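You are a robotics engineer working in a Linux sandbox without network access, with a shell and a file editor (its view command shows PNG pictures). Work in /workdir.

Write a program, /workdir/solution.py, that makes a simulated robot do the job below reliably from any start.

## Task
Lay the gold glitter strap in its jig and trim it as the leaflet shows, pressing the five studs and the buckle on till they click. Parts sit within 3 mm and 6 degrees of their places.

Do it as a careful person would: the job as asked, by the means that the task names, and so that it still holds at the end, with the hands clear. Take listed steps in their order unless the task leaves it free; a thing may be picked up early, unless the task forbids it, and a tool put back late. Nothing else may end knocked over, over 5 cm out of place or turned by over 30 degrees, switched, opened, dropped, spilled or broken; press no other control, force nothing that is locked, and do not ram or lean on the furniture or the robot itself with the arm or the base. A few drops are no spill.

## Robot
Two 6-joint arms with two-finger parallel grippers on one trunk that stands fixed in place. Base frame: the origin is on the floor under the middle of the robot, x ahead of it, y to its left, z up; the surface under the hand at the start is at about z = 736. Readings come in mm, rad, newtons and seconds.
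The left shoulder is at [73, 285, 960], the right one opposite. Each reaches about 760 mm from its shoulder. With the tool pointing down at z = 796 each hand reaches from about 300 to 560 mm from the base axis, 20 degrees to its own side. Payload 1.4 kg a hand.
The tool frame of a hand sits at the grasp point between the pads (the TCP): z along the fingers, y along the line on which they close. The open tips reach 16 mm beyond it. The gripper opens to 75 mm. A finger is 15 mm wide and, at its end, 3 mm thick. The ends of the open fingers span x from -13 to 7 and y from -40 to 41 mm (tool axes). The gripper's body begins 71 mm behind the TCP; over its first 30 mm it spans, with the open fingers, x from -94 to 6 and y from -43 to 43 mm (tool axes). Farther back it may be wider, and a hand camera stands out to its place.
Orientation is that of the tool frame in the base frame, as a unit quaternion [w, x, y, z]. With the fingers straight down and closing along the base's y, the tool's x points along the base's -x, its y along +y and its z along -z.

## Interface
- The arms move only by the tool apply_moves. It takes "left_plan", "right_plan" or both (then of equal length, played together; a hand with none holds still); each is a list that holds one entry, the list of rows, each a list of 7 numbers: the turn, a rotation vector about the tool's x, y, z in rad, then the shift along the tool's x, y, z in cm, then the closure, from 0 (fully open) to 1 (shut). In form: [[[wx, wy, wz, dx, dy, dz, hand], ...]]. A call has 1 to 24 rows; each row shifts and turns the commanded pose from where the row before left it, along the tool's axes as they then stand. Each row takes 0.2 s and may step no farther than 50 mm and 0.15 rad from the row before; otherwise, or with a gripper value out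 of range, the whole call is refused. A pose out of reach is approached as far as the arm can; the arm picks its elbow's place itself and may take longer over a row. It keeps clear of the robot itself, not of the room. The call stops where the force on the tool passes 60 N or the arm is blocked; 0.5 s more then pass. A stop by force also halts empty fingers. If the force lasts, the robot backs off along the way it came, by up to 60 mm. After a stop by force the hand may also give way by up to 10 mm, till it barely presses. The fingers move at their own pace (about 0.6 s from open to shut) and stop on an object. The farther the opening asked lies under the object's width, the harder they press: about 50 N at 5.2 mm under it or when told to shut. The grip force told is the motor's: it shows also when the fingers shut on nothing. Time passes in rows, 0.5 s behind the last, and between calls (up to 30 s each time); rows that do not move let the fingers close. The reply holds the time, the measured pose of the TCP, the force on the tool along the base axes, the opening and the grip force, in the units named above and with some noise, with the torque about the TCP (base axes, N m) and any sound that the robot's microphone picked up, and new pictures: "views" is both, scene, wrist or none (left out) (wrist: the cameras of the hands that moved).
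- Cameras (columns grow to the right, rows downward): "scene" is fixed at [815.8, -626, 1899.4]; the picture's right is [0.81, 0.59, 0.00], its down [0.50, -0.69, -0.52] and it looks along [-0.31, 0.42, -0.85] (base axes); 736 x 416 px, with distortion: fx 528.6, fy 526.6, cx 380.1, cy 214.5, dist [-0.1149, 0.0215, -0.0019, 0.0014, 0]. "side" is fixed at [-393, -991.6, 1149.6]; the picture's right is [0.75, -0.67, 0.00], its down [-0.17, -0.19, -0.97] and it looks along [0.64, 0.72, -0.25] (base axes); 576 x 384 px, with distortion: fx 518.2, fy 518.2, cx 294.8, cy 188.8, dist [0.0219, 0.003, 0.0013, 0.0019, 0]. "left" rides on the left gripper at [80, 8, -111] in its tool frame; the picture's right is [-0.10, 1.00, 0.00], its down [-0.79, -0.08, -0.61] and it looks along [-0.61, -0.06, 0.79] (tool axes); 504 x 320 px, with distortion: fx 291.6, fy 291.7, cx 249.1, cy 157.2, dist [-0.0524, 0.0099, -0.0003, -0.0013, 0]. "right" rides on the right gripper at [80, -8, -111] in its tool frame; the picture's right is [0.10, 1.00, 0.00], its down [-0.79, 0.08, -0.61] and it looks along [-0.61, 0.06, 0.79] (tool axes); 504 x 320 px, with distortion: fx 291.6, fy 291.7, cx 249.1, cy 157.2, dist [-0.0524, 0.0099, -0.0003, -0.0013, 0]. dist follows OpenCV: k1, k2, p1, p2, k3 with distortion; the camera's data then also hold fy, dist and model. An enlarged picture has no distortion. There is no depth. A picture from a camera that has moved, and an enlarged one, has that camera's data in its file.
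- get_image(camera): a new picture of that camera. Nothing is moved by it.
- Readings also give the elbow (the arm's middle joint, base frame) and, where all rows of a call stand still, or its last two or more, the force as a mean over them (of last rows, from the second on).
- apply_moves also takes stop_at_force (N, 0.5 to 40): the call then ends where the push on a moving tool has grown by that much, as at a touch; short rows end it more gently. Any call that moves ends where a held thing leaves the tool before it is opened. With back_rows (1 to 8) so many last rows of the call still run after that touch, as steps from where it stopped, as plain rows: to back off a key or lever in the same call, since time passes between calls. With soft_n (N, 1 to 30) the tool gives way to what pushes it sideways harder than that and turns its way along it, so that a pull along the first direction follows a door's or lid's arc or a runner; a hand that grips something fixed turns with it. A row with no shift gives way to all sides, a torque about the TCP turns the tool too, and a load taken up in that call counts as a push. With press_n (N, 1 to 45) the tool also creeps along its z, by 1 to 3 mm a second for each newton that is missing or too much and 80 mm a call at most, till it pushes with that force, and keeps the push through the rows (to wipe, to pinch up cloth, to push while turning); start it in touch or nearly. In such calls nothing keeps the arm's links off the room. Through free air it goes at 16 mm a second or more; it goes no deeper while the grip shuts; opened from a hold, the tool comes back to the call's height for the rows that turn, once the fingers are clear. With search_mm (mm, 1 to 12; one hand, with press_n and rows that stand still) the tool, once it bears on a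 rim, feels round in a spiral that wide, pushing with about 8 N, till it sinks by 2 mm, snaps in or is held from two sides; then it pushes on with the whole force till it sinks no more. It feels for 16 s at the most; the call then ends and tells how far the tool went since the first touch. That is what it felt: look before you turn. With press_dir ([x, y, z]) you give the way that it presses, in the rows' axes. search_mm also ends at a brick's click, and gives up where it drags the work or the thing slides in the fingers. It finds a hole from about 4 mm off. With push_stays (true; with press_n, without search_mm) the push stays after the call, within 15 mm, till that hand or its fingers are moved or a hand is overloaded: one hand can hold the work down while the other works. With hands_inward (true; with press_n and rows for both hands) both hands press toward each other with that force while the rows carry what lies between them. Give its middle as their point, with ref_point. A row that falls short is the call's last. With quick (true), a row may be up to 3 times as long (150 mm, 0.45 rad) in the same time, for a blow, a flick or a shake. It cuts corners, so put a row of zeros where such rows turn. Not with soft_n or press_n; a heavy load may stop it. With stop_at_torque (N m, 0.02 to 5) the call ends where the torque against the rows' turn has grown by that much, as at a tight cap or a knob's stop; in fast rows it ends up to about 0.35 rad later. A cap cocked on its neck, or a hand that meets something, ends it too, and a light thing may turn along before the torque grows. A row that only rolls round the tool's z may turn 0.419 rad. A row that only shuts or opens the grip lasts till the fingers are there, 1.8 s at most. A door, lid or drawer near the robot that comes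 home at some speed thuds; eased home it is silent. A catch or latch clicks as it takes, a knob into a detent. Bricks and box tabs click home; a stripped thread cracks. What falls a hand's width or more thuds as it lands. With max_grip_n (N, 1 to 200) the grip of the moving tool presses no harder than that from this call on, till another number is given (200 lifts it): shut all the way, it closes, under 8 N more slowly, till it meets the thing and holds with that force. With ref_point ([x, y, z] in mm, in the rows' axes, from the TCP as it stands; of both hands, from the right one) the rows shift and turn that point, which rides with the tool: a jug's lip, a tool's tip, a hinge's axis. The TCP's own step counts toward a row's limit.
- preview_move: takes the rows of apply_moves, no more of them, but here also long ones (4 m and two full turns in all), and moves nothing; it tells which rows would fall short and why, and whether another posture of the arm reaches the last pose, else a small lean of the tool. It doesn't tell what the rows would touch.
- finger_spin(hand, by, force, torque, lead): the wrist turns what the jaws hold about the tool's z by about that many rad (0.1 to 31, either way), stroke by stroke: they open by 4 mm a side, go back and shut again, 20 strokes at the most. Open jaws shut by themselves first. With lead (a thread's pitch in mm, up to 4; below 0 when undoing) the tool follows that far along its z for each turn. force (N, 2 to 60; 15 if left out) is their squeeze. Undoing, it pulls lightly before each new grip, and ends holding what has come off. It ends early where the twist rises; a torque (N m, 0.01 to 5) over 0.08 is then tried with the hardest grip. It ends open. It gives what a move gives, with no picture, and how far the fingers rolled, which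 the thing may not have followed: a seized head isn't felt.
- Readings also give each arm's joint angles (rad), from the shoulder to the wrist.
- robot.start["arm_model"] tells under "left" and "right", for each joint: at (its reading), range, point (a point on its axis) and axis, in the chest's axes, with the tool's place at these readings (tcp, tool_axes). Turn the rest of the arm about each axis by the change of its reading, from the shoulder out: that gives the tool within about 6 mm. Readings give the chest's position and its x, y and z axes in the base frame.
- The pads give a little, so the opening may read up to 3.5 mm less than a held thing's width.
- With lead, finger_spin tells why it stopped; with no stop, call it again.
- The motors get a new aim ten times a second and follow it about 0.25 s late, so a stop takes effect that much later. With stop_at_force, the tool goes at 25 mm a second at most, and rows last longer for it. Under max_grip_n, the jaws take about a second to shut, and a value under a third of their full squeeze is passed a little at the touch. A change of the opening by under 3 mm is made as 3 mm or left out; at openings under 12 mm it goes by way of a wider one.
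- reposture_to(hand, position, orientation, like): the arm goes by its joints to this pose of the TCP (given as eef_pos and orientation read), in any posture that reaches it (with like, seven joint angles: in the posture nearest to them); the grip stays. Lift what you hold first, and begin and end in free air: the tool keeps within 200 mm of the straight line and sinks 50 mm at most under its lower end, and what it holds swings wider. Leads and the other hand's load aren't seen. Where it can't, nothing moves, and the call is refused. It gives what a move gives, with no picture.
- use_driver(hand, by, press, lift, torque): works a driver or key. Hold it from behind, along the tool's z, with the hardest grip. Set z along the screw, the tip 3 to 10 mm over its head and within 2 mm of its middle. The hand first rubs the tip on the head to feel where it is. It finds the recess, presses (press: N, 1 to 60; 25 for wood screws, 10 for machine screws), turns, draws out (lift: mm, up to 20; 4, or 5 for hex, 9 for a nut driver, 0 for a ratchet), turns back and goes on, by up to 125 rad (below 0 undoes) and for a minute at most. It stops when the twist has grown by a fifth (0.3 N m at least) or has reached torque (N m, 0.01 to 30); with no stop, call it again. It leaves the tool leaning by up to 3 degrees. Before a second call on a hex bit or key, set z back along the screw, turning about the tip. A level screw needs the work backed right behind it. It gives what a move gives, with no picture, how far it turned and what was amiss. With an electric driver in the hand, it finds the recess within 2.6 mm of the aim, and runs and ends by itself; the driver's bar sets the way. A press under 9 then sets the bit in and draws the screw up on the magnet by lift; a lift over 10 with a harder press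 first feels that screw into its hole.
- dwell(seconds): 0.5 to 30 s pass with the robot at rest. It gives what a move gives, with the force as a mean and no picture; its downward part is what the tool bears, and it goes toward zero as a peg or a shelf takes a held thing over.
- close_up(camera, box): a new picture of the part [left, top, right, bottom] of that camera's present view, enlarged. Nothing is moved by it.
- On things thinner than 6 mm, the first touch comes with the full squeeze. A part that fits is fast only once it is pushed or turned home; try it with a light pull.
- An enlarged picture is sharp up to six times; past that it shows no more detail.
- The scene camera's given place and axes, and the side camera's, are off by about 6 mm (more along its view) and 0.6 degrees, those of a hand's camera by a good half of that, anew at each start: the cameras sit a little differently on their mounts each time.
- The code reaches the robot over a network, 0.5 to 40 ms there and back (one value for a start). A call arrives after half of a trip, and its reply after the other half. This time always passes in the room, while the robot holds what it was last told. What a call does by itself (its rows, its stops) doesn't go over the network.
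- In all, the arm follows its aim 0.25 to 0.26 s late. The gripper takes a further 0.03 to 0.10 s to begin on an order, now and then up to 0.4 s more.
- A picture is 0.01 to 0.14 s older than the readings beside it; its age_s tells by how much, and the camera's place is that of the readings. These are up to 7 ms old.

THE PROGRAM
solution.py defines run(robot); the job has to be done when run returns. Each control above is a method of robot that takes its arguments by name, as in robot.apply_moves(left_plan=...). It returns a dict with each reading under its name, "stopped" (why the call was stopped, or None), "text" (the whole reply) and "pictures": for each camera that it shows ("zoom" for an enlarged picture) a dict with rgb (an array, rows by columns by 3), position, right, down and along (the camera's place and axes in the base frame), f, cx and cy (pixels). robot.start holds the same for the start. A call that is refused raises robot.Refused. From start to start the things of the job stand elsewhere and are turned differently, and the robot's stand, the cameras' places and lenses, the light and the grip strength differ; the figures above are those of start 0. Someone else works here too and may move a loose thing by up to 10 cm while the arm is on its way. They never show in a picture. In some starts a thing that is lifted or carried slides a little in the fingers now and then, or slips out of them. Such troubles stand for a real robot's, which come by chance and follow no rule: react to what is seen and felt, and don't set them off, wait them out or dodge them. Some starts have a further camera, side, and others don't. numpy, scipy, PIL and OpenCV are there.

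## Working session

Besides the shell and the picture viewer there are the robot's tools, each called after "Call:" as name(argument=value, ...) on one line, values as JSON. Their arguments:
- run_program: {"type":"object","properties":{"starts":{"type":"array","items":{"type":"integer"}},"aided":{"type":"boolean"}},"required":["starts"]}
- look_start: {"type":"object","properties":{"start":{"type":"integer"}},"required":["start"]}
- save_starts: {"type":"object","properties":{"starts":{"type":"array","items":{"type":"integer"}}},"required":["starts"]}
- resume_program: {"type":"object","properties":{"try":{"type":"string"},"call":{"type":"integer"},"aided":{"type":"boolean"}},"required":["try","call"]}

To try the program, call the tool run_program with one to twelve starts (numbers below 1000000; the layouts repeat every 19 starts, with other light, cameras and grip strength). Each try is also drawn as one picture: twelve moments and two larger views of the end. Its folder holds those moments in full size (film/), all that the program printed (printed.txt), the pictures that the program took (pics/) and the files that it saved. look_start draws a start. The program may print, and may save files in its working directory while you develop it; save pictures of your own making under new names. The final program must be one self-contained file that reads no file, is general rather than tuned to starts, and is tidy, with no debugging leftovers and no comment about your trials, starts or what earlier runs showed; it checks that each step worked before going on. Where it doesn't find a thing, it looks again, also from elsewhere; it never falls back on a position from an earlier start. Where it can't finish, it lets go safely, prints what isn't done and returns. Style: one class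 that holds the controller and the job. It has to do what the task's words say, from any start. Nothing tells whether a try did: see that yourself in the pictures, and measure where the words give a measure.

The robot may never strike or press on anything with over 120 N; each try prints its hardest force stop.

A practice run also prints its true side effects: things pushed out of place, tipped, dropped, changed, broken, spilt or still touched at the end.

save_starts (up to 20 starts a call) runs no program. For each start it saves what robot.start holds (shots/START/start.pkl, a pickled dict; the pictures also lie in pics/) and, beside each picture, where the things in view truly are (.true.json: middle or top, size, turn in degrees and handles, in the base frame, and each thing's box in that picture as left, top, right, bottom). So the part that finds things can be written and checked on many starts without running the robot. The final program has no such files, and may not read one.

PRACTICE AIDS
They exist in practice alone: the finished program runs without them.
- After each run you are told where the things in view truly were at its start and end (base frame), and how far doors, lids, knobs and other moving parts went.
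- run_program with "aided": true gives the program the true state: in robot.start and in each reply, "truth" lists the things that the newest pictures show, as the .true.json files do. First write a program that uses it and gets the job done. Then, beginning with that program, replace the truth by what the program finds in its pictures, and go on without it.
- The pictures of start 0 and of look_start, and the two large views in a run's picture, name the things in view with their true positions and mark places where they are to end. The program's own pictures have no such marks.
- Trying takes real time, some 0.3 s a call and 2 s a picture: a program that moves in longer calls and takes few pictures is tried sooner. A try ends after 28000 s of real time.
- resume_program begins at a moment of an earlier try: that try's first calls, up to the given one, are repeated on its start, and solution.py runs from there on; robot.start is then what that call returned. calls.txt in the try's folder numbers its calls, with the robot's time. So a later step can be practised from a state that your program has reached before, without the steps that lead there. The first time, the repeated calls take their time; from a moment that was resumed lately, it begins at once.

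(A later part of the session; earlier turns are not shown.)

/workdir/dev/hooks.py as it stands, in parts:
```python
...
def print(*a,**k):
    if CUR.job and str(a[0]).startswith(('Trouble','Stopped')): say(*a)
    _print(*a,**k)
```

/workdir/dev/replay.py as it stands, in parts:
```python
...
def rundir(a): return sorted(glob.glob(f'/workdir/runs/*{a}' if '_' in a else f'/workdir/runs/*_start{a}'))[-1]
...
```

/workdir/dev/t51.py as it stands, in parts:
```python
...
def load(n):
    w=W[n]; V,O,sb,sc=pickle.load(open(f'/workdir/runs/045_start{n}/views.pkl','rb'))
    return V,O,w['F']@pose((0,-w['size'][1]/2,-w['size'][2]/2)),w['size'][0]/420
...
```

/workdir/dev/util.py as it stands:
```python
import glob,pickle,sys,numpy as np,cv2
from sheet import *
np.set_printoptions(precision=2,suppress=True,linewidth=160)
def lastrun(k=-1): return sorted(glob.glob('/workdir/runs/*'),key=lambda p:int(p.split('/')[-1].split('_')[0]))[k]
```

Call:
run_program(starts=[81,82,83,84,85,86,87,88,89,90,91,92], aided=true)

```text
start 81: the program ran to its end; ended at 753 s after 572 calls; force stops 0; side effects: none; picture: runs/047_start81/film.png
truly, at the start (base frame, mm): glitter strap middle [347.0, -101.0, 760.0], turned 82.0 degrees; large petal ring middle [399.0, -233.0, 746.0], turned 62.0 degrees; small petal ring middle [424.0, -78.0, 746.0], turned -60.0 degrees; yellow bead stud middle [374.0, -156.0, 748.0], turned 131.0 degrees; teal jewel stud middle [383.0, -121.0, 748.0], turned 57.0 degrees; teal jewel stud middle [479.0, -230.0, 748.0], turned -142.0 degrees; red jewel stud middle [524.0, -460.0, 748.0], turned -58.0 degrees; red jewel stud middle [555.0, -227.0, 748.0], turned -122.0 degrees; trim buckle middle [398.0, -16.0, 746.0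], turned -14.0 degrees
truly, at the end (base frame, mm): glitter strap middle [505.0, -68.0, 778.0], turned -86.0 degrees; large petal ring middle [506.0, -82.0, 774.0], turned -26.0 degrees; small petal ring middle [506.0, -82.0, 782.0], turned 125.0 degrees; yellow bead stud middle [506.0, -83.0, 793.0], turned -76.0 degrees; teal jewel stud middle [503.0, -42.0, 776.0], turned -45.0 degrees; teal jewel stud middle [509.0, -124.0, 776.0], turned -151.0 degrees; red jewel stud middle [501.0, -17.0, 776.0], turned -20.0 degrees; red jewel stud middle [511.0, -148.0, 776.0], turned -91.0 degrees; trim buckle middle [499.0, 22.0, 774.0], turned 94.0 degrees
Trouble with the yellow stud: the arm can't follow its path
Done: the strap lies in its jig with all its trims on.
[0r p1 [1r [1r p1 [2r p2 [3r p1 snap F20 BACK [4r p1 snap F28 [5r p2 snap F21 [6r p4 snap F28 [7r p1 snap F19 [8l p1 snap F39 BACK yaws [0.0, 1.0, 0.0] leaf err [-3. -5.] moved 0.0 | real 738 cpu 80

start 82: the program ran to its end; ended at 1887 s after 1125 calls; force stops 0; side effects: none; picture: runs/047_start82/film.png
truly, at the start (base frame, mm): glitter strap middle [570.0, 205.0, 753.0], turned 71.0 degrees; large petal ring middle [581.0, -10.0, 741.0], turned -144.0 degrees; small petal ring middle [349.0, -292.0, 741.0], turned -11.0 degrees; yellow bead stud middle [482.0, -359.0, 743.0], turned -4.0 degrees; teal jewel stud middle [540.0, -129.0, 743.0], turned -122.0 degrees; teal jewel stud middle [353.0, 25.0, 743.0], turned -81.0 degrees; red jewel stud middle [313.0, -367.0, 743.0], turned -27.0 degrees; red jewel stud middle [550.0, -258.0, 743.0], turned -102.0 degrees; trim buckle middle [556.0, -199.0, 741.0], turned -165.0 degrees; strap leaflet middle [708.0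, -194.0, 869.0], turned -101.0 degrees
truly, at the end (base frame, mm): glitter strap middle [570.0, 205.0, 753.0], turned 71.0 degrees; large petal ring middle [581.0, -10.0, 741.0], turned -144.0 degrees; small petal ring middle [349.0, -292.0, 741.0], turned -11.0 degrees; yellow bead stud middle [482.0, -359.0, 743.0], turned -4.0 degrees; teal jewel stud middle [540.0, -129.0, 743.0], turned -122.0 degrees; teal jewel stud middle [353.0, 25.0, 743.0], turned -81.0 degrees; red jewel stud middle [313.0, -367.0, 743.0], turned -27.0 degrees; red jewel stud middle [550.0, -258.0, 743.0], turned -102.0 degrees; trim buckle middle [556.0, -199.0, 741.0], turned -165.0 degrees
Trouble with the strap: the strap is out of reach
Trouble with the strap: the strap is out of reach
Trouble with the strap: something keeps the hand from its place
Stopped: the strap can't be set. Not done: strap, large white ring, small pink ring, yellow stud, first teal stud, second teal stud, first red stud, second red stud, buckle
BACK FIND [0r FIND [0r FIND [0r FIND [0r FIND [0r FIND [0r FIND [0r FIND [0r FIND [0r FIND [0r FIND [0r FIND [0r FIND [0r FIND [0r FIND BACK FIND [0r FIND [0r FIND [0r FIND [0r FIND [0r FIND [0r FIND [0r FIND [0r FIND [0r FIND [0r FIND [0r FIND [0r FIND [0r FIND [0r BACK FIND BACK yaws [25.0, 8.0, -56.0] leaf err [375. 475.] moved 0.0 | real 1445 cpu 288

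start 83: the program ran to its end; ended at 950 s after 679 calls; force stops 0; side effects: none; picture: runs/047_start83/film.png
truly, at the start (base frame, mm): glitter strap middle [451.0, 224.0, 752.0], turned -14.0 degrees; large petal ring middle [538.0, -11.0, 743.0], turned 109.0 degrees; small petal ring middle [322.0, -171.0, 743.0], turned -24.0 degrees; yellow bead stud middle [293.0, -107.0, 745.0], turned 155.0 degrees; teal jewel stud middle [365.0, -33.0, 745.0], turned 67.0 degrees; teal jewel stud middle [398.0, 59.0, 745.0], turned -58.0 degrees; red jewel stud middle [317.0, -308.0, 745.0], turned 34.0 degrees; red jewel stud middle [303.0, 49.0, 745.0], turned -58.0 degrees; trim buckle middle [399.0, -259.0, 743.0], turned -11.0 degrees; strap leaflet middle [723.0, 69.0, 881.0], turned -97.0 degrees
truly, at the end (base frame, mm): glitter strap middle [458.0, 46.0, 773.0], turned -95.0 degrees; large petal ring middle [457.0, 32.0, 769.0], turned 145.0 degrees; small petal ring middle [457.0, 33.0, 776.0], turned -6.0 degrees; yellow bead stud middle [457.0, 32.0, 786.0], turned 136.0 degrees; teal jewel stud middle [461.0, 70.0, 771.0], turned 117.0 degrees; teal jewel stud middle [454.0, -6.0, 771.0], turned 92.0 degrees; red jewel stud middle [452.0, -28.0, 771.0], turned -103.0 degrees; red jewel stud middle [463.0, 93.0, 771.0], turned 150.0 degrees; trim buckle middle [466.0, 129.0, 769.0], turned 85.0 degrees
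Done: the strap lies in its jig with all its trims on.
[0l p2 [1r p2 [2r p2 [3l p2 snap F21 [4l p2 snap F11 [5r p2 snap F20 [6l p2 snap F12 [7r p1 snap F20 [8r [8l p1 snap F34 BAD2 BACK yaws [0.0, -1.0, 0.0] leaf err [-2.  2.] moved 0.0 | real 852 cpu 91

start 84: the program ran to its end; ended at 729 s after 541 calls; force stops 0; side effects: none; picture: runs/047_start84/film.png
truly, at the start (base frame, mm): glitter strap middle [391.0, 173.0, 768.0], turned -60.0 degrees; large petal ring middle [229.0, -218.0, 752.0], turned -103.0 degrees; small petal ring middle [233.0, -139.0, 752.0], turned 78.0 degrees; yellow bead stud middle [250.0, -51.0, 754.0], turned -96.0 degrees; teal jewel stud middle [257.0, -353.0, 754.0], turned 145.0 degrees; teal jewel stud middle [411.0, -139.0, 754.0], turned -151.0 degrees; red jewel stud middle [284.0, -223.0, 754.0], turned -122.0 degrees; red jewel stud middle [427.0, -97.0, 754.0], turned 15.0 degrees; trim buckle middle [341.0, -238.0, 752.0], turned -79.0 degrees; strap leaflet middle [614.0, -28.0, 887.0], turned -99.0 degrees
truly, at the end (base frame, mm): glitter strap middle [359.0, -24.0, 783.0], turned -97.0 degrees; large petal ring middle [358.0, -37.0, 778.0], turned 83.0 degrees; small petal ring middle [358.0, -38.0, 786.0], turned -127.0 degrees; yellow bead stud middle [358.0, -38.0, 797.0], turned 175.0 degrees; teal jewel stud middle [353.0, -77.0, 781.0], turned 144.0 degrees; teal jewel stud middle [362.0, 2.0, 781.0], turned -140.0 degrees; red jewel stud middle [365.0, 25.0, 781.0], turned -69.0 degrees; red jewel stud middle [350.0, -101.0, 781.0], turned -22.0 degrees; trim buckle middle [369.0, 63.0, 779.0], turned -97.0 degrees
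Trouble with the second teal stud: the arm can't follow its path
Done: the strap lies in its jig with all its trims on.
[0l p1 [1r p4 [2r p1 [3r p1 snap F27 [4r p3 snap F27 [5r p1 snap F17 BACK [6r p1 snap F19 [7r p3 snap F26 [8r p4 snap F37 BACK yaws [0.0, 0.0, 0.0] leaf err [-1.  4.] moved 0.0 | real 737 cpu 85

start 85: the program ran to its end; ended at 936 s after 639 calls; force stops 0; side effects: none; picture: runs/047_start85/film.png
truly, at the start (base frame, mm): glitter strap middle [356.0, 206.0, 757.0], turned 91.0 degrees; large petal ring middle [397.0, -76.0, 744.0], turned 38.0 degrees; small petal ring middle [495.0, -156.0, 744.0], turned 29.0 degrees; yellow bead stud middle [289.0, 159.0, 746.0], turned -141.0 degrees; teal jewel stud middle [323.0, -181.0, 746.0], turned -60.0 degrees; teal jewel stud middle [499.0, 303.0, 746.0], turned 113.0 degrees; red jewel stud middle [551.0, -71.0, 746.0], turned 142.0 degrees; red jewel stud middle [486.0, -105.0, 746.0], turned -174.0 degrees; trim buckle middle [390.0, 86.0, 744.0], turned 70.0 degrees; strap leaflet middle [664.0, 272.0, 878.0], turned -79.0 degrees
truly, at the end (base frame, mm): glitter strap middle [447.0, 196.0, 775.0], turned -83.0 degrees; large petal ring middle [449.0, 182.0, 770.0], turned -143.0 degrees; small petal ring middle [449.0, 182.0, 778.0], turned -113.0 degrees; yellow bead stud middle [449.0, 182.0, 789.0], turned 167.0 degrees; teal jewel stud middle [444.0, 221.0, 773.0], turned 60.0 degrees; teal jewel stud middle [454.0, 143.0, 773.0], turned 41.0 degrees; red jewel stud middle [457.0, 120.0, 773.0], turned -169.0 degrees; red jewel stud middle [441.0, 244.0, 773.0], turned 56.0 degrees; trim buckle middle [436.0, 281.0, 770.0], turned 97.0 degrees
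Trouble with the first teal stud: something keeps the hand from its place
Done: the strap lies in its jig with all its trims on.
[0l p2 [1l p2 [2r [2l p1 [3l p2 snap F20 [4l BACK [4r [4l p3 snap F19 [5l p1 snap F18 [6r [6l p1 snap F27 [7r [7l p3 snap F28 [8l p1 snap F27 BACK yaws [0.0, 0.0, 0.0] leaf err [0. 2.] moved 0.0 | real 872 cpu 91

start 86: the program ran to its end; ended at 895 s after 633 calls; force stops 0; side effects: none; picture: runs/047_start86/film.png
truly, at the start (base frame, mm): glitter strap middle [322.0, 225.0, 768.0], turned -142.0 degrees; large petal ring middle [278.0, -56.0, 747.0], turned 115.0 degrees; small petal ring middle [251.0, -165.0, 747.0], turned -94.0 degrees; yellow bead stud middle [370.0, -302.0, 749.0], turned 40.0 degrees; teal jewel stud middle [460.0, -111.0, 749.0], turned 155.0 degrees; teal jewel stud middle [559.0, -287.0, 749.0], turned -100.0 degrees; red jewel stud middle [362.0, -209.0, 749.0], turned 143.0 degrees; red jewel stud middle [444.0, -157.0, 749.0], turned 158.0 degrees; trim buckle middle [277.0, 183.0, 747.0], turned -44.0 degrees; strap leaflet middle [616.0, 57.0, 882.0], turned -92.0 degrees
truly, at the end (base frame, mm): glitter strap middle [381.0, 32.0, 779.0], turned -84.0 degrees; large petal ring middle [383.0, 18.0, 774.0], turned 155.0 degrees; small petal ring middle [383.0, 18.0, 783.0], turned 66.0 degrees; yellow bead stud middle [382.0, 18.0, 794.0], turned 69.0 degrees; teal jewel stud middle [386.0, -23.0, 777.0], turned -26.0 degrees; teal jewel stud middle [378.0, 58.0, 777.0], turned -81.0 degrees; red jewel stud middle [376.0, 83.0, 777.0], turned 144.0 degrees; red jewel stud middle [389.0, -48.0, 777.0], turned 147.0 degrees; trim buckle middle [372.0, 122.0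, 775.0], turned -84.0 degrees
Trouble with the second red stud: the second red stud doesn't go into its seat
Done: the strap lies in its jig with all its trims on.
[0l p1 FIND [1r p3 [2r p1 [3r p1 snap F34 [4r p1 snap F38 [5r p1 snap F26 [6r p2 snap F28 [7r p14 BACK [7r p1 snap F31 [8l p1 snap F22 BACK yaws [-1.0, 0.0, 0.0] leaf err [-0.  8.] moved 0.0 | real 916 cpu 92

start 87: the program ran to its end; ended at 746 s after 539 calls; force stops 0; side effects: none; picture: runs/047_start87/film.png
truly, at the start (base frame, mm): glitter strap middle [270.0, 237.0, 770.0], turned 136.0 degrees; large petal ring middle [455.0, 119.0, 748.0], turned -151.0 degrees; small petal ring middle [307.0, -295.0, 748.0], turned 176.0 degrees; yellow bead stud middle [438.0, -170.0, 750.0], turned 165.0 degrees; teal jewel stud middle [327.0, 21.0, 750.0], turned 133.0 degrees; teal jewel stud middle [507.0, -55.0, 750.0], turned -87.0 degrees; red jewel stud middle [282.0, -75.0, 750.0], turned 148.0 degrees; red jewel stud middle [340.0, -165.0, 750.0], turned -134.0 degrees; trim buckle middle [456.0, -57.0, 748.0], turned 144.0 degrees; strap leaflet middle [652.0, -49.0, 886.0], turned -88.0 degrees
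truly, at the end (base frame, mm): glitter strap middle [387.0, -23.0, 780.0], turned -88.0 degrees; large petal ring middle [387.0, -37.0, 775.0], turned 92.0 degrees; small petal ring middle [386.0, -37.0, 783.0], turned -119.0 degrees; yellow bead stud middle [387.0, -37.0, 794.0], turned -105.0 degrees; teal jewel stud middle [386.0, 3.0, 777.0], turned 93.0 degrees; teal jewel stud middle [388.0, -77.0, 777.0], turned -67.0 degrees; red jewel stud middle [389.0, -101.0, 777.0], turned -13.0 degrees; red jewel stud middle [385.0, 27.0, 777.0], turned -54.0 degrees; trim buckle middle [384.0, 65.0, 775.0], turned 92.0 degrees
Trouble with the small pink ring: the small pink ring isn't under the fingers
Trouble with the buckle: the arm can't follow its path
Done: the strap lies in its jig with all its trims on.
[0l p1 [1l p1 [2r BACK [2r [2r p1 [3r p1 snap F28 [4r p1 snap F20 [5r p2 snap F19 [6r p5 snap F28 [7r p1 snap F19 [8r p1 snap F32 BACK BACK yaws [0.0, -1.0, 0.0] leaf err [-2.  4.] moved 0.0 | real 731 cpu 85

start 88: the program ran to its end; ended at 1127 s after 722 calls; force stops 0; side effects: none; picture: runs/047_start88/film.png
truly, at the start (base frame, mm): glitter strap middle [423.0, -14.0, 744.0], turned -67.0 degrees; large petal ring middle [577.0, 30.0, 734.0], turned -129.0 degrees; small petal ring middle [554.0, -155.0, 734.0], turned 150.0 degrees; yellow bead stud middle [594.0, -62.0, 737.0], turned -154.0 degrees; teal jewel stud middle [332.0, -14.0, 737.0], turned -127.0 degrees; teal jewel stud middle [337.0, -61.0, 737.0], turned 126.0 degrees; red jewel stud middle [434.0, 124.0, 737.0], turned 138.0 degrees; red jewel stud middle [449.0, 4.0, 737.0], turned -43.0 degrees; trim buckle middle [552.0, 175.0, 734.0],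 turned 83.0 degrees; strap leaflet middle [739.0, 208.0, 858.0], turned -83.0 degrees
truly, at the end (base frame, mm): glitter strap middle [489.0, 90.0, 765.0], turned -79.0 degrees; large petal ring middle [491.0, 77.0, 760.0], turned 161.0 degrees; small petal ring middle [491.0, 78.0, 768.0], turned -169.0 degrees; yellow bead stud middle [652.0, -22.0, 737.0], turned -152.0 degrees; teal jewel stud middle [332.0, -14.0, 737.0], turned -127.0 degrees; teal jewel stud middle [337.0, -61.0, 737.0], turned 126.0 degrees; red jewel stud middle [434.0, 124.0, 737.0], turned 138.0 degrees; red jewel stud middle [449.0, 4.0, 737.0], turned -43.0 degrees; trim buckle middle [552.0, 175.0, 734.0], turned 83.0 degrees
Trouble with the yellow stud: the yellow stud is out of reach
Trouble with the yellow stud: the yellow stud is out of reach
Trouble with the yellow stud: the yellow stud is out of reach
Trouble with the yellow stud: the yellow stud is out of reach
Trouble with the yellow stud: the yellow stud is out of reach
Trouble with the yellow stud: the yellow stud is out of reach
Trouble with the yellow stud: the yellow stud is out of reach
Trouble with the yellow stud: the yellow stud is out of reach
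Trouble with the yellow stud: the yellow stud is out of reach
Trouble with the yellow stud: the yellow stud is out of reach
Trouble with the yellow stud: the yellow stud is out of reach
Trouble with the yellow stud: the yellow stud is out of reach
Stopped: the yellow stud can't be set. Not done: yellow stud, first teal stud, second teal stud, first red stud, second red stud, buckle
[0l p1 [1l [1l p4 [2r [2l p3 [3r BACK FIND BACK FIND BACK FIND BACK FIND BACK FIND BACK FIND BACK FIND BACK FIND BACK FIND BACK FIND BACK FIND BACK BACK yaws [0.0, 0.0, -18.0] leaf err [1. 1.] moved 0.0 | real 895 cpu 109

start 89: the program ran to its end; ended at 830 s after 590 calls; force stops 0; side effects: none; picture: runs/047_start89/film.png
truly, at the start (base frame, mm): glitter strap middle [443.0, 235.0, 771.0], turned -175.0 degrees; large petal ring middle [341.0, -155.0, 747.0], turned 98.0 degrees; small petal ring middle [337.0, -286.0, 747.0], turned 90.0 degrees; yellow bead stud middle [316.0, -13.0, 749.0], turned 118.0 degrees; teal jewel stud middle [385.0, -331.0, 749.0], turned 16.0 degrees; teal jewel stud middle [453.0, -139.0, 749.0], turned 102.0 degrees; red jewel stud middle [451.0, -37.0, 749.0], turned 99.0 degrees; red jewel stud middle [515.0, -414.0, 749.0], turned -123.0 degrees; trim buckle middle [350.0, -222.0, 747.0], turned 5.0 degrees; strap leaflet middle [640.0, -57.0, 873.0], turned -94.0 degrees
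truly, at the end (base frame, mm): glitter strap middle [391.0, -41.0, 777.0], turned -85.0 degrees; large petal ring middle [392.0, -55.0, 772.0], turned 94.0 degrees; small petal ring middle [392.0, -54.0, 780.0], turned -176.0 degrees; yellow bead stud middle [392.0, -54.0, 790.0], turned 168.0 degrees; teal jewel stud middle [395.0, -91.0, 775.0], turned 38.0 degrees; teal jewel stud middle [389.0, -17.0, 775.0], turned 174.0 degrees; red jewel stud middle [397.0, -114.0, 775.0], turned 55.0 degrees; red jewel stud middle [387.0, 5.0, 775.0], turned 118.0 degrees; trim buckle middle [385.0, 40.0, 772.0], turned 94.0 degrees
Trouble with the second red stud: the second red stud isn't under the fingers
Done: the strap lies in its jig with all its trims on.
[0l p1 [1r p1 [2r p4 [3r p1 snap F20 [4r p1 snap F20 [5r p1 snap F20 [6r p5 snap F21 [7r BACK [7r FIND [7l [7r p2 snap F22 [8r p6 snap F28 BACK yaws [-1.0, -1.0, -1.0] leaf err [-2.  5.] moved 0.0 | real 811 cpu 93

start 90: the program ran to its end; ended at 995 s after 724 calls; force stops 0; side effects: none; picture: runs/047_start90/film.png
truly, at the start (base frame, mm): glitter strap middle [501.0, 340.0, 743.0], turned 29.0 degrees; large petal ring middle [356.0, -321.0, 734.0], turned -18.0 degrees; small petal ring middle [361.0, -237.0, 734.0], turned -68.0 degrees; yellow bead stud middle [554.0, -97.0, 736.0], turned -49.0 degrees; teal jewel stud middle [589.0, -99.0, 736.0], turned 113.0 degrees; teal jewel stud middle [468.0, -211.0, 736.0], turned 132.0 degrees; red jewel stud middle [404.0, 150.0, 736.0], turned -162.0 degrees; red jewel stud middle [587.0, -194.0, 736.0], turned -104.0 degrees; trim buckle middle [342.0, -159.0, 734.0], turned 124.0 degrees
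truly, at the end (base frame, mm): glitter strap middle [506.0, 7.0, 763.0], turned -96.0 degrees; large petal ring middle [505.0, -6.0, 759.0], turned -155.0 degrees; small petal ring middle [506.0, -6.0, 766.0], turned -128.0 degrees; yellow bead stud middle [505.0, -6.0, 776.0], turned -176.0 degrees; teal jewel stud middle [509.0, 31.0, 761.0], turned 43.0 degrees; teal jewel stud middle [501.0, -43.0, 761.0], turned 141.0 degrees; red jewel stud middle [511.0, 53.0, 761.0], turned 42.0 degrees; red jewel stud middle [498.0, -65.0, 761.0], turned 57.0 degrees; trim buckle middle [515.0, 88.0, 759.0], turned -97.0 degrees
Done: the strap lies in its jig with all its trims on.
[0l p1 FIND [1r p2 [2r p1 [3r p3 snap F28 [4r [4l p4 snap F33 [5r p1 snap F28 [6l p1 snap F28 [7r p1 snap F30 BAD0 [0r p1 [8r [8l p1 snap F12 BACK yaws [1.0, -2.0, -1.0] leaf err [-1.  6.] moved 0.0 | real 945 cpu 107

start 91: the program ran to its end; ended at 911 s after 648 calls; force stops 0; side effects: none; picture: runs/047_start91/film.png
truly, at the start (base frame, mm): glitter strap middle [309.0, 80.0, 761.0], turned -40.0 degrees; large petal ring middle [545.0, -160.0, 740.0], turned -138.0 degrees; small petal ring middle [382.0, -157.0, 740.0], turned 126.0 degrees; yellow bead stud middle [315.0, 57.0, 743.0], turned -47.0 degrees; teal jewel stud middle [480.0, -125.0, 743.0], turned -148.0 degrees; teal jewel stud middle [475.0, -207.0, 743.0], turned 4.0 degrees; red jewel stud middle [570.0, -63.0, 743.0], turned 126.0 degrees; red jewel stud middle [454.0, -252.0, 743.0], turned 16.0 degrees; trim buckle middle [479.0, 124.0, 740.0], turned -147.0 degrees; strap leaflet middle [561.0, 283.0, 860.0], turned -54.0 degrees
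truly, at the end (base frame, mm): glitter strap middle [404.0, 94.0, 774.0], turned -57.0 degrees; large petal ring middle [413.0, 81.0, 769.0], turned -118.0 degrees; small petal ring middle [412.0, 81.0, 778.0], turned -27.0 degrees; yellow bead stud middle [412.0, 81.0, 789.0], turned 135.0 degrees; teal jewel stud middle [436.0, 45.0, 772.0], turned 50.0 degrees; teal jewel stud middle [389.0, 117.0, 772.0], turned 102.0 degrees; red jewel stud middle [450.0, 23.0, 772.0], turned 75.0 degrees; red jewel stud middle [375.0, 139.0, 772.0], turned -131.0 degrees; trim buckle middle [353.0, 174.0, 769.0], turned -57.0 degrees
Trouble with the second red stud: something keeps the hand from its place
Done: the strap lies in its jig with all its trims on.
[0l p1 FIND [1r p1 [2r p1 [3l p3 snap F35 [4r [4l p1 snap F35 [5r p1 snap F40 [6r [6l p4 snap F37 [7r BACK [7r p1 snap F33 [8l p1 snap F22 BACK yaws [-1.0, 0.0, 0.0] leaf err [-4. 28.] moved 0.0 | real 882 cpu 92

start 92: the program ran to its end; ended at 1248 s after 821 calls; force stops 0; side effects: none; picture: runs/047_start92/film.png
truly, at the start (base frame, mm): glitter strap middle [543.0, 146.0, 767.0], turned 99.0 degrees; large petal ring middle [475.0, -358.0, 742.0], turned -74.0 degrees; small petal ring middle [286.0, -412.0, 742.0], turned -136.0 degrees; yellow bead stud middle [332.0, -39.0, 744.0], turned 19.0 degrees; teal jewel stud middle [390.0, -104.0, 744.0], turned -36.0 degrees; teal jewel stud middle [424.0, -173.0, 744.0], turned 132.0 degrees; red jewel stud middle [551.0, -418.0, 744.0], turned -20.0 degrees; red jewel stud middle [587.0, -334.0, 744.0], turned -15.0 degrees; trim buckle middle [333.0, -272.0, 742.0], turned -171.0 degrees; strap leaflet middle [700.0,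 -50.0, 868.0], turned -91.0 degrees
truly, at the end (base frame, mm): glitter strap middle [475.0, -85.0, 771.0], turned -93.0 degrees; large petal ring middle [474.0, -98.0, 767.0], turned -32.0 degrees; small petal ring middle [473.0, -99.0, 774.0], turned 58.0 degrees; yellow bead stud middle [474.0, -99.0, 784.0], turned 41.0 degrees; teal jewel stud middle [476.0, -62.0, 769.0], turned 6.0 degrees; teal jewel stud middle [472.0, -136.0, 769.0], turned -167.0 degrees; red jewel stud middle [477.0, -39.0, 769.0], turned 11.0 degrees; red jewel stud middle [471.0, -158.0, 769.0], turned 165.0 degrees; trim buckle middle [479.0, -4.0, 767.0], turned 86.0 degrees
Trouble with the strap: something keeps the hand from its place
Done: the strap lies in its jig with all its trims on.
[0l FIND [0r [0r FIND [0r FIND [0r FIND [0r FIND [0l [0r FIND [0r BACK [0l [0r p1 [1r p1 [2r p3 [3r p3 snap F11 [4r p1 snap F12 [5r p5 snap F12 [6r p2 snap F11 [7r p1 snap F12 [8r p1 snap F14 BACK yaws [1.0, 1.0, -1.0] leaf err [-4.  1.] moved 0.0 | real 1079 cpu 147
```

```bash
cd /workdir; head -40 runs/047_start82/trace.txt | cut -c1-260; echo; head -60 runs/047_start92/trace.txt | cut -c1-260; echo; grep -n "PLAN yellow" -A12 runs/047_start88/trace.txt | cut -c1-220 | head -30; cat dev/pic.py; cat dev/replay.py
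```

```text
54 CAL right scale 1.0035 off [-0.1 0.1 0.8 0.7 -2.4 2.1] mount [ 0.3 2.9 -2. -0.5 0. 0.1] 24:0.68 29:0.67 34:0.57 38:0.56 42:0.65 46:0.59 50:0.51 54:0.63
104 CAL left scale 1.0058 off [ 0.9 0.2 0.9 2.7 0.7 -1.1] mount [-3.7 -1.9 4.8 -0.4 0.2 0.1] 67:0.56 71:0.58 75:0.54 79:0.50 84:0.37 89:0.52 93:0.58 97:0.38 100:0.51 104:0.55
116 JIG 1.01 leaf [ 40. 233. 131.] 263 missing []
116 Trouble with the strap: the strap is out of reach
116 BACKOFF
116 FIND strap
140 see q 0.23 [-0.4 2. -0.4 -6.2 0.6 0.6] sd 0.60 NO
144 see q 0.28 [-0.2 0.1 -0.5 0.4 0.2 0.1] sd 0.60
144 PLAN strap right 6.28 tilt 40 at [ 21. -31. 15.] 37 halt [280. 10.] t 286.40
147 see q 0.20 [-24.6 -7. 17.2 -4.5 1.5 0.9] sd 0.50 NO
147 FIND strap
173 see q 0.16 [ 0.1 -2.7 4.4 -0. -1.1 -0.5] sd 0.60 NO
177 see q 0.28 [-0.3 -3. -1.2 -4.3 0.1 -0. ] sd 0.60
177 PLAN strap right 4.59 tilt 40 at [ 21. -32. 18.] 37 halt [280. 10.] t 340.20
180 see q 0.20 [-13.9 -1.3 3.3 -2.2 1.5 0.9] sd 0.70 NO
180 FIND strap
207 see q 0.23 [-0.1 -1. 1.7 0.9 -0.9 -0.5] sd 0.70 NO
211 see q 0.28 [-0.2 -0.7 1.8 -0.1 0.6 0.2] sd 0.70
211 PLAN strap right 4.92 tilt 40 at [ 21. -32. 17.] 37 halt [280. 10.] t 393.50
214 see q 0.20 [-13.7 -1.8 4.2 -1.9 0.8 0.6] sd 0.60 NO
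214 FIND strap
240 see q 0.23 [ 0. -5.1 4.8 5.6 -0.8 -0.8] sd 0.60 NO
244 see q 0.27 [-0.3 -0.5 1.3 0.1 0.7 0.2] sd 0.70
244 PLAN strap right 5.11 tilt 40 at [ 21. -32. 16.] 37 halt [280. 10.] t 446.10
247 see q 0.19 [-16.8 -6.4 13.4 -0.6 -0.1 0.3] sd 0.60 NO
247 FIND strap
273 see q 0.23 [-0. 3.6 -3. -5.9 0.8 0.7] sd 0.60
273 PLAN strap right 4.33 tilt 20 at [ 19. -34. 15.] 30 halt [280. 70.] t 492.90
277 see q 0.20 [-1.5 4.5 3.4 -3.7 -2.3 -1.5] sd 0.70 NO
277 FIND strap
303 see q 0.23 [-0.7 3.7 -3.1 -5.9 1. 0.8] sd 0.60
303 PLAN strap right 4.29 tilt 20 at [ 18. -34. 15.] 30 halt [280. 70.] t 545.40
307 see q 0.20 [-18.8 -1.1 16.2 -14.9 -1.3 -0.9] sd 0.60 NO
307 FIND strap
333 see q 0.22 [-0.9 0.8 -1.1 1.3 1.1 0.7] sd 0.70 NO
337 see q 0.26 [-0.3 -2.8 8.2 -1.8 -0.2 -0. ] sd 0.60
337 PLAN strap right 4.17 tilt 30 at [ 21. -29. 16.] 28 halt [280. 70.] t 603.00
340 see q 0.21 [-16.1 -7.7 11.3 -9.7 0.5 0.5] sd 0.50 NO
340 FIND strap
367 see q 0.24 [-0.3 -0.4 0.4 -0.1 0.4 0.2] sd 0.60 NO

52 CAL right scale 0.9302 off [ 0. 0.2 0.2 -3.2 0.1 0.2] mount [-5.8 0.6 8.3 -0.5 0.2 0. ] 24:0.63 29:0.63 33:0.43 36:0.68 40:0.56 43:0.54 47:0.59 52:0.65
96 CAL left scale 0.9299 off [ 0.7 0.4 0.2 1.9 1.2 -2.5] mount [ 4.8 -0.2 -0.9 0. -0. 0.3] 64:0.63 68:0.62 74:0.42 79:0.58 84:0.59 88:0.56 92:0.63 96:0.60
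108 JIG 0.93 leaf [-50. 205. 131.] 262 missing []
108 PLAN strap left 7.96 tilt 40 at [-230. 51. 18.] 34 halt [-200. -140.] t 220.30
114 see q 0.12 [-10.8 1.5 -3. 10.7 2.8 5.7] sd 0.60 NO
114 FIND strap
143 see q 0.22 [15. -9.4 6.7 -4.9 1. 1.4] sd 2.20
143 PLAN strap right 5.20 tilt 40 at [ 43. -29. 25.] 38 halt [240. -50.] t 301.50
147 see q 0.24 [-25.7 2.8 -11.1 9. -1.3 -2.7] sd 0.60
147 PLAN strap right 5.73 tilt 30 at [ 17. -26. 14.] 28 halt [240. -50.] t 309.10
150 see q 0.21 [-1.3 -1.8 2.7 -0.6 -0.1 0.3] sd 0.50 NO
150 FIND strap
177 see q 0.23 [ 1.2 0.2 2.8 -8.9 1.6 1.4] sd 2.00 NO
181 see q 0.21 [ 0.9 1.1 -3.5 1. 1.6 0.6] sd 1.00 NO
186 see q 0.26 [-0.7 -1.2 3.5 1.2 0.6 -0.1] sd 2.30
186 PLAN strap right 4.07 tilt -30 at [26. 10. 30.] 36 halt [240. -50.] t 376.60
190 see q 0.15 [ -8.4 -12.2 3.9 -16.6 -1.7 7.3] sd 0.40 NO
190 FIND strap
217 see q 0.21 [ 0.1 -0.8 1. 0.5 0.1 0. ] sd 1.40 NO
221 see q 0.25 [-0.5 -0.8 -4.2 -4.6 1.1 -0.4] sd 0.70
221 PLAN strap right 5.19 tilt 40 at [ 21. -33. 23.] 39 halt [240. -50.] t 441.10
224 see q 0.21 [-7. 6.1 -8.7 10.9 -0.1 0.1] sd 0.70 NO
224 FIND strap
252 see q 0.32 [-5.3 -1.9 2. -0.3 -0.7 -0.8] sd 2.50
252 PLAN strap right 4.76 tilt 40 at [ 23. -59. 23.] 46 halt [240. -50.] t 499.10
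256 see q 0.20 [-18.6 18.5 12.2 4.8 4. 6.4] sd 0.70 NO
256 FIND strap
285 see q 0.22 [ -3.6 -13. 12.5 0.2 -0.4 -0.5] sd 1.80 NO
289 see q 0.22 [-0.2 -1.1 2.4 -0.1 0.4 0.2] sd 0.90 NO
304 see q 0.25 [-9. 4.1 -3.9 4.5 3. 2.7] sd 1.60 NO
313 see q 0.59 [ 0.4 -4. 6.2 -0.8 -3.2 -1.9] sd 0.40
313 PLAN strap left 4.88 tilt 0 at [-236. 47. 14.] 0 halt [-200. -140.] t 612.90
316 see q 0.64 [-0.4 3.2 1.5 -0.6 -0.4 -0. ] sd 0.30
321 see q 0.64 [ 0. 0.2 0. -0. 0.2 -0. ] sd 0.20
328 see q 0.56 [-0. 2.2 0.9 0.7 -0. 0. ] sd 0.20
332 settle 1 [ 0.8 -0.7 0.5 -0.4 0. -0.2]
333 gap 3.60 54.20
336 load q 0.66 [ 0.2 -0.7 -0.3 -0.4 0.5 -0.2] sd 0.20 alt 0.66
343 PLAN strap right 1.29 tilt 10 at [-199. -138. 1.] 1 halt None t 654.60
350 see q 0.15 [ 6.8 -22.9 -10.8 4.9 1.4 -0.8] sd 0.80 NO
350 FIND strap
358 PLAN strap right 8.10 tilt 20 at [-283. -168. 1.] 1 halt None t 683.30
363 see q 0.60 [-2.5 2.3 3.9 -1.3 0.9 -0.1] sd 0.50
364 Trouble with the strap: something keeps the hand from its place
364 BACKOFF
367 PLAN strap left 8.66 tilt 0 at [-286. -166. 5.] 1 halt [-200. -140.] t 706.30
373 see q 0.62 [ 1.6 -7.1 -4.4 -0.5 -0.8 -0.1] sd 0.20
376 see q 0.65 [ 0.3 -0.3 0. -0.3 -0.1 0. ] sd 0.10
379 see q 0.63 [ 0.2 -0.5 -0.6 -0. -0.1 -0.1] sd 0.10
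380 settle 1 [-0.1 -0. 0.2 0.3 0.5 -0.3]
381 gap 3.60 54.20
384 load q 0.64 [ 0.3 0.2 1.1 -0. 0.3 0. ] sd 0.10 alt 0.64
389 PLAN strap right 1.21 tilt 10 at [-198. -137. 1.] 1 halt None t 745.80
395 see q 0.66 [-1.8 3.4 2.6 -0.5 0.7 0.3] sd 0.10
399 see q 0.66 [ 0.4 0.1 0.4 -0. -0. -0.1] sd 0.10
402 see q 0.64 [ 0.9 0.5 -0.5 0.2 -0. -0.1] sd 0.10
403 settle 1 [-0.3 -0.5 -0.1 0.5 -0.1 -0.4]
404 gap 3.60 54.00
407 load q 0.63 [ 0.1 0.6 0.4 -0.2 0. -0.1] sd 0.10 alt 0.63
409 ENGAGE q [ 0.44 0.88 1.15 1. -0.1 -0.5 ] yaw 90

91:314 PLAN yellow stud right 6.28 tilt 30 at [170. 75. -1.] 0 halt [ 0. -80.] t 507.40
92-322 see q 0.50 [ 0.1 -2. 1.5 0. -0.1 -0. ] sd 1.00
93-322 Trouble with the yellow stud: the yellow stud is out of reach
94-322 BACKOFF
95-325 INSPECT strap
96-329 seat q 0.57 [ 0.3 -0.2 1.2 -0. 0.1 0.1] sd 0.10
97-331 see q 0.51 [-0.8 -0.8 -0. 1. 0.1 0.1] sd 0.20
98-331 -> 0 True [-0.8 -0.8 -0. ] 0.10
99-331 FIND yellow stud
100-356 see q 0.45 [ -5. 9.2 -12.3 130.1 31.3 -6.2] sd 1.80
101-357 see q 0.47 [-0.9 0.4 -0.7 0. -0. 0. ] sd 1.80
102-357 Trouble with the yellow stud: the yellow stud is out of reach
103-357 BACKOFF
# python3 dev/pic.py RUN n.. : the pictures of these calls -> dev/a.png
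from replay import *
d=rundir(sys.argv[1]); s,L=pickle.load(open(d+'/log.pkl','rb'))
P=sorted(glob.glob(d+'/pics/*_zoom.png'),key=lambda p:int(os.path.basename(p).split('_')[0]))
I=[i+1 for i,l in enumerate(L) if 'zoom' in l[2]['pictures']]; N=[int(n) for n in sys.argv[2:] if int(n) in I]
sheet([cv2.resize(np.array(Image.open(P[I.index(n)]).convert('RGB')),(504,320)) for n in N],3,labels=list(map(str,N)))
import sys,glob,pickle,os
from util import *
from PIL import Image
class End(BaseException): pass
class Replay:
    class Refused(Exception): pass
    def __init__(s,d,stop=10**9):
        s.start,s.L=pickle.load(open(d+'/log.pkl','rb')); s.log=[]; s.stop=stop; s.truth=s.start.get('truth')
        s.P=iter(sorted(glob.glob(d+'/pics/*_zoom.png'),key=lambda p:int(os.path.basename(p).split('_')[0])))
    def __getattr__(s,n):
        def f(**kw):
            if len(s.log)>=min(len(s.L),s.stop): raise End
            m,k,o=s.L[len(s.log)]; s.log.append(1)
            if m!=n: print('diverged at',len(s.log)); raise End
            s.truth=o.get('truth') or s.truth
            if 'zoom' in o['pictures']: o={**o,'pictures':{'zoom':{**o['pictures']['zoom'],'rgb':np.array(Image.open(next(s.P)).convert('RGB'))}}}
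            return o
        return f
def rundir(a): return sorted(glob.glob(f'/workdir/runs/*{a}' if '_' in a else f'/workdir/runs/*_start{a}'))[-1]
def replay(d,stop=10**9,want=1):
    G={}; src=open(d+'/solution.py').read()
    if os.path.exists(d+'/hooks.py'): src=src.replace('/workdir/dev/hooks.py',d+'/hooks.py')
    exec(src,G); G['CUR'].replay=want; job=G['Dev'](Replay(d,stop))
    try: job.work()
    except (End,RuntimeError): pass
    return G,job
def overlay(G,l,frame=None):
    out=[]
    for v in l.views:
        im=v.rgb.copy(); im[v.cover>0]=im[v.cover>0]*.6+(0,0,50)
        e=G['outline'](v,l.shape,l.fit.frame if frame is None else frame,l.scale,2000)
        for p in e.pixels.round().astype(int): im[p[1]:p[1]+2,p[0]:p[0]+2]=(255,0,255)
        out.append(im if im.shape[1]<600 else cv2.resize(im,(504,320),interpolation=cv2.INTER_AREA))
    return out
if __name__=='__main__':
    N=list(map(int,sys.argv[2:])); G,job=replay(rundir(sys.argv[1]),max(N),N); ims=[];lab=[]
    for l in G['FITS']:
        if int(l.tag.split()[0]) in N:
            for im in overlay(G,l): ims.append(im); lab.append(l.tag)
    sheet(ims,3,labels=lab)
```

View /workdir/runs/047_start82/film.png

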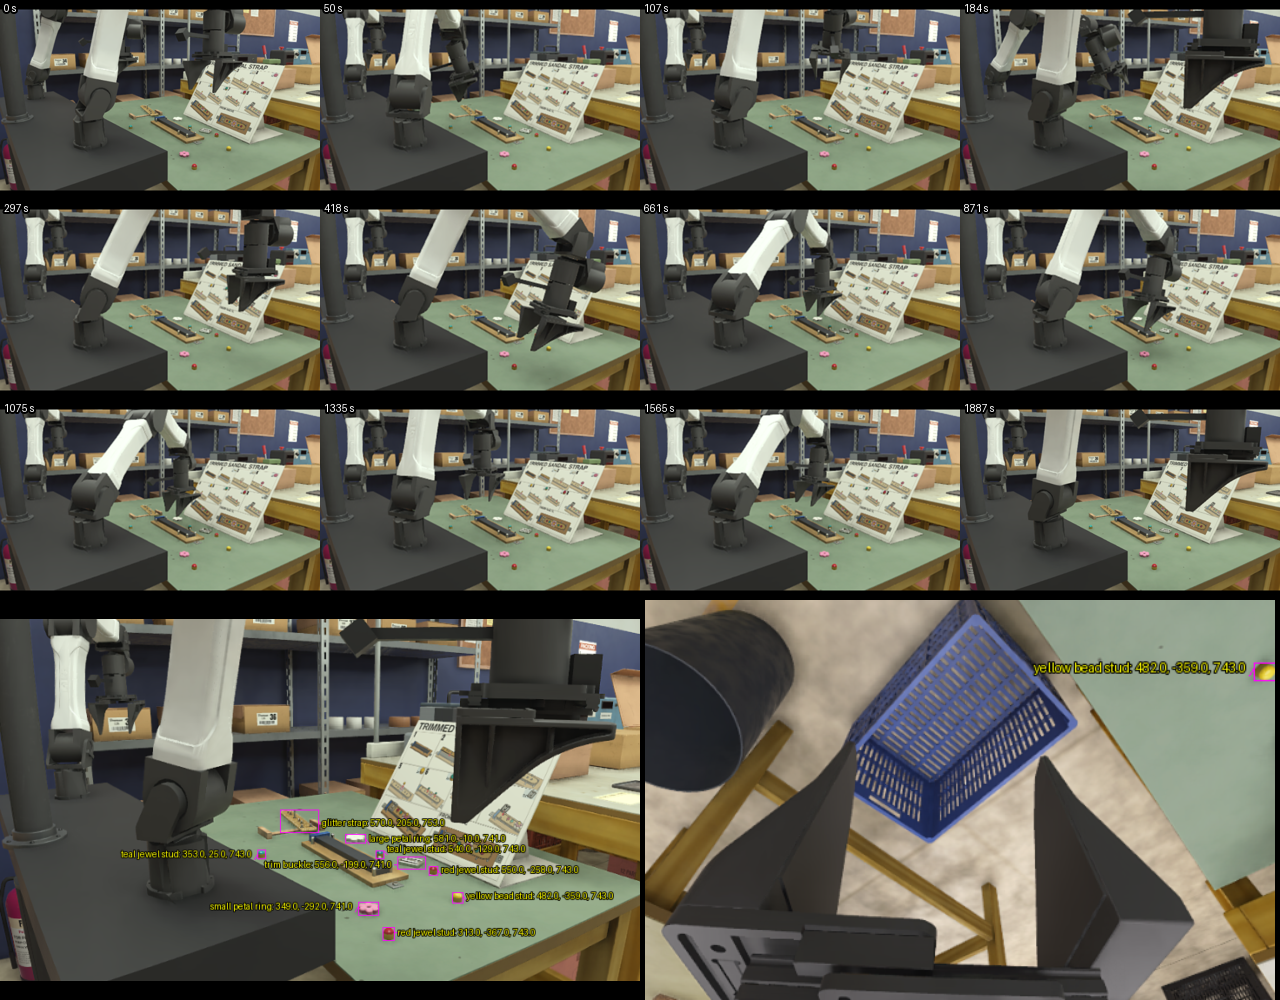

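```bash
cd /workdir/dev && python3 - <<'EOF'
from replay import *
for r,n in (('047_start82',116),('047_start92',108)):
    d=rundir(r); s,L=pickle.load(open(d+'/log.pkl','rb'))
    print(s['pictures']['scene']['position'], [ (i+1,l[1].get('camera')) for i,l in enumerate(L[:n+2]) if l[0]=='close_up' and i>n-14])
    print([t for t in s['truth'] if 'glitter' in t['name']])
EOF
python3 pic.py 047_start82 109 110 111 112 113 114 115 116
```

```text
[-102.4 -745.5 1052.3] [(104, 'left'), (107, 'left'), (110, 'scene'), (111, 'scene'), (112, 'scene'), (113, 'scene'), (114, 'scene'), (115, 'scene'), (116, 'scene'), (117, 'scene'), (118, 'scene')]
[{'name': 'glitter strap', 'centre': [570.0, 205.0, 753.0], 'size': [230.0, 40.0, 28.0], 'yaw': 71.0, 'tilt': 1, 'foot_top_z': [737.0, 769.0]}]
[  32.5 -906.8 1076.5] [(96, 'left'), (100, 'left'), (103, 'scene'), (104, 'scene'), (105, 'scene'), (106, 'scene'), (107, 'scene'), (108, 'scene')]
[{'name': 'glitter strap', 'centre': [543.0, 146.0, 767.0], 'size': [213.0, 37.0, 25.0], 'yaw': 99.0, 'tilt': 0, 'foot_top_z': [754.0, 779.0]}]
```

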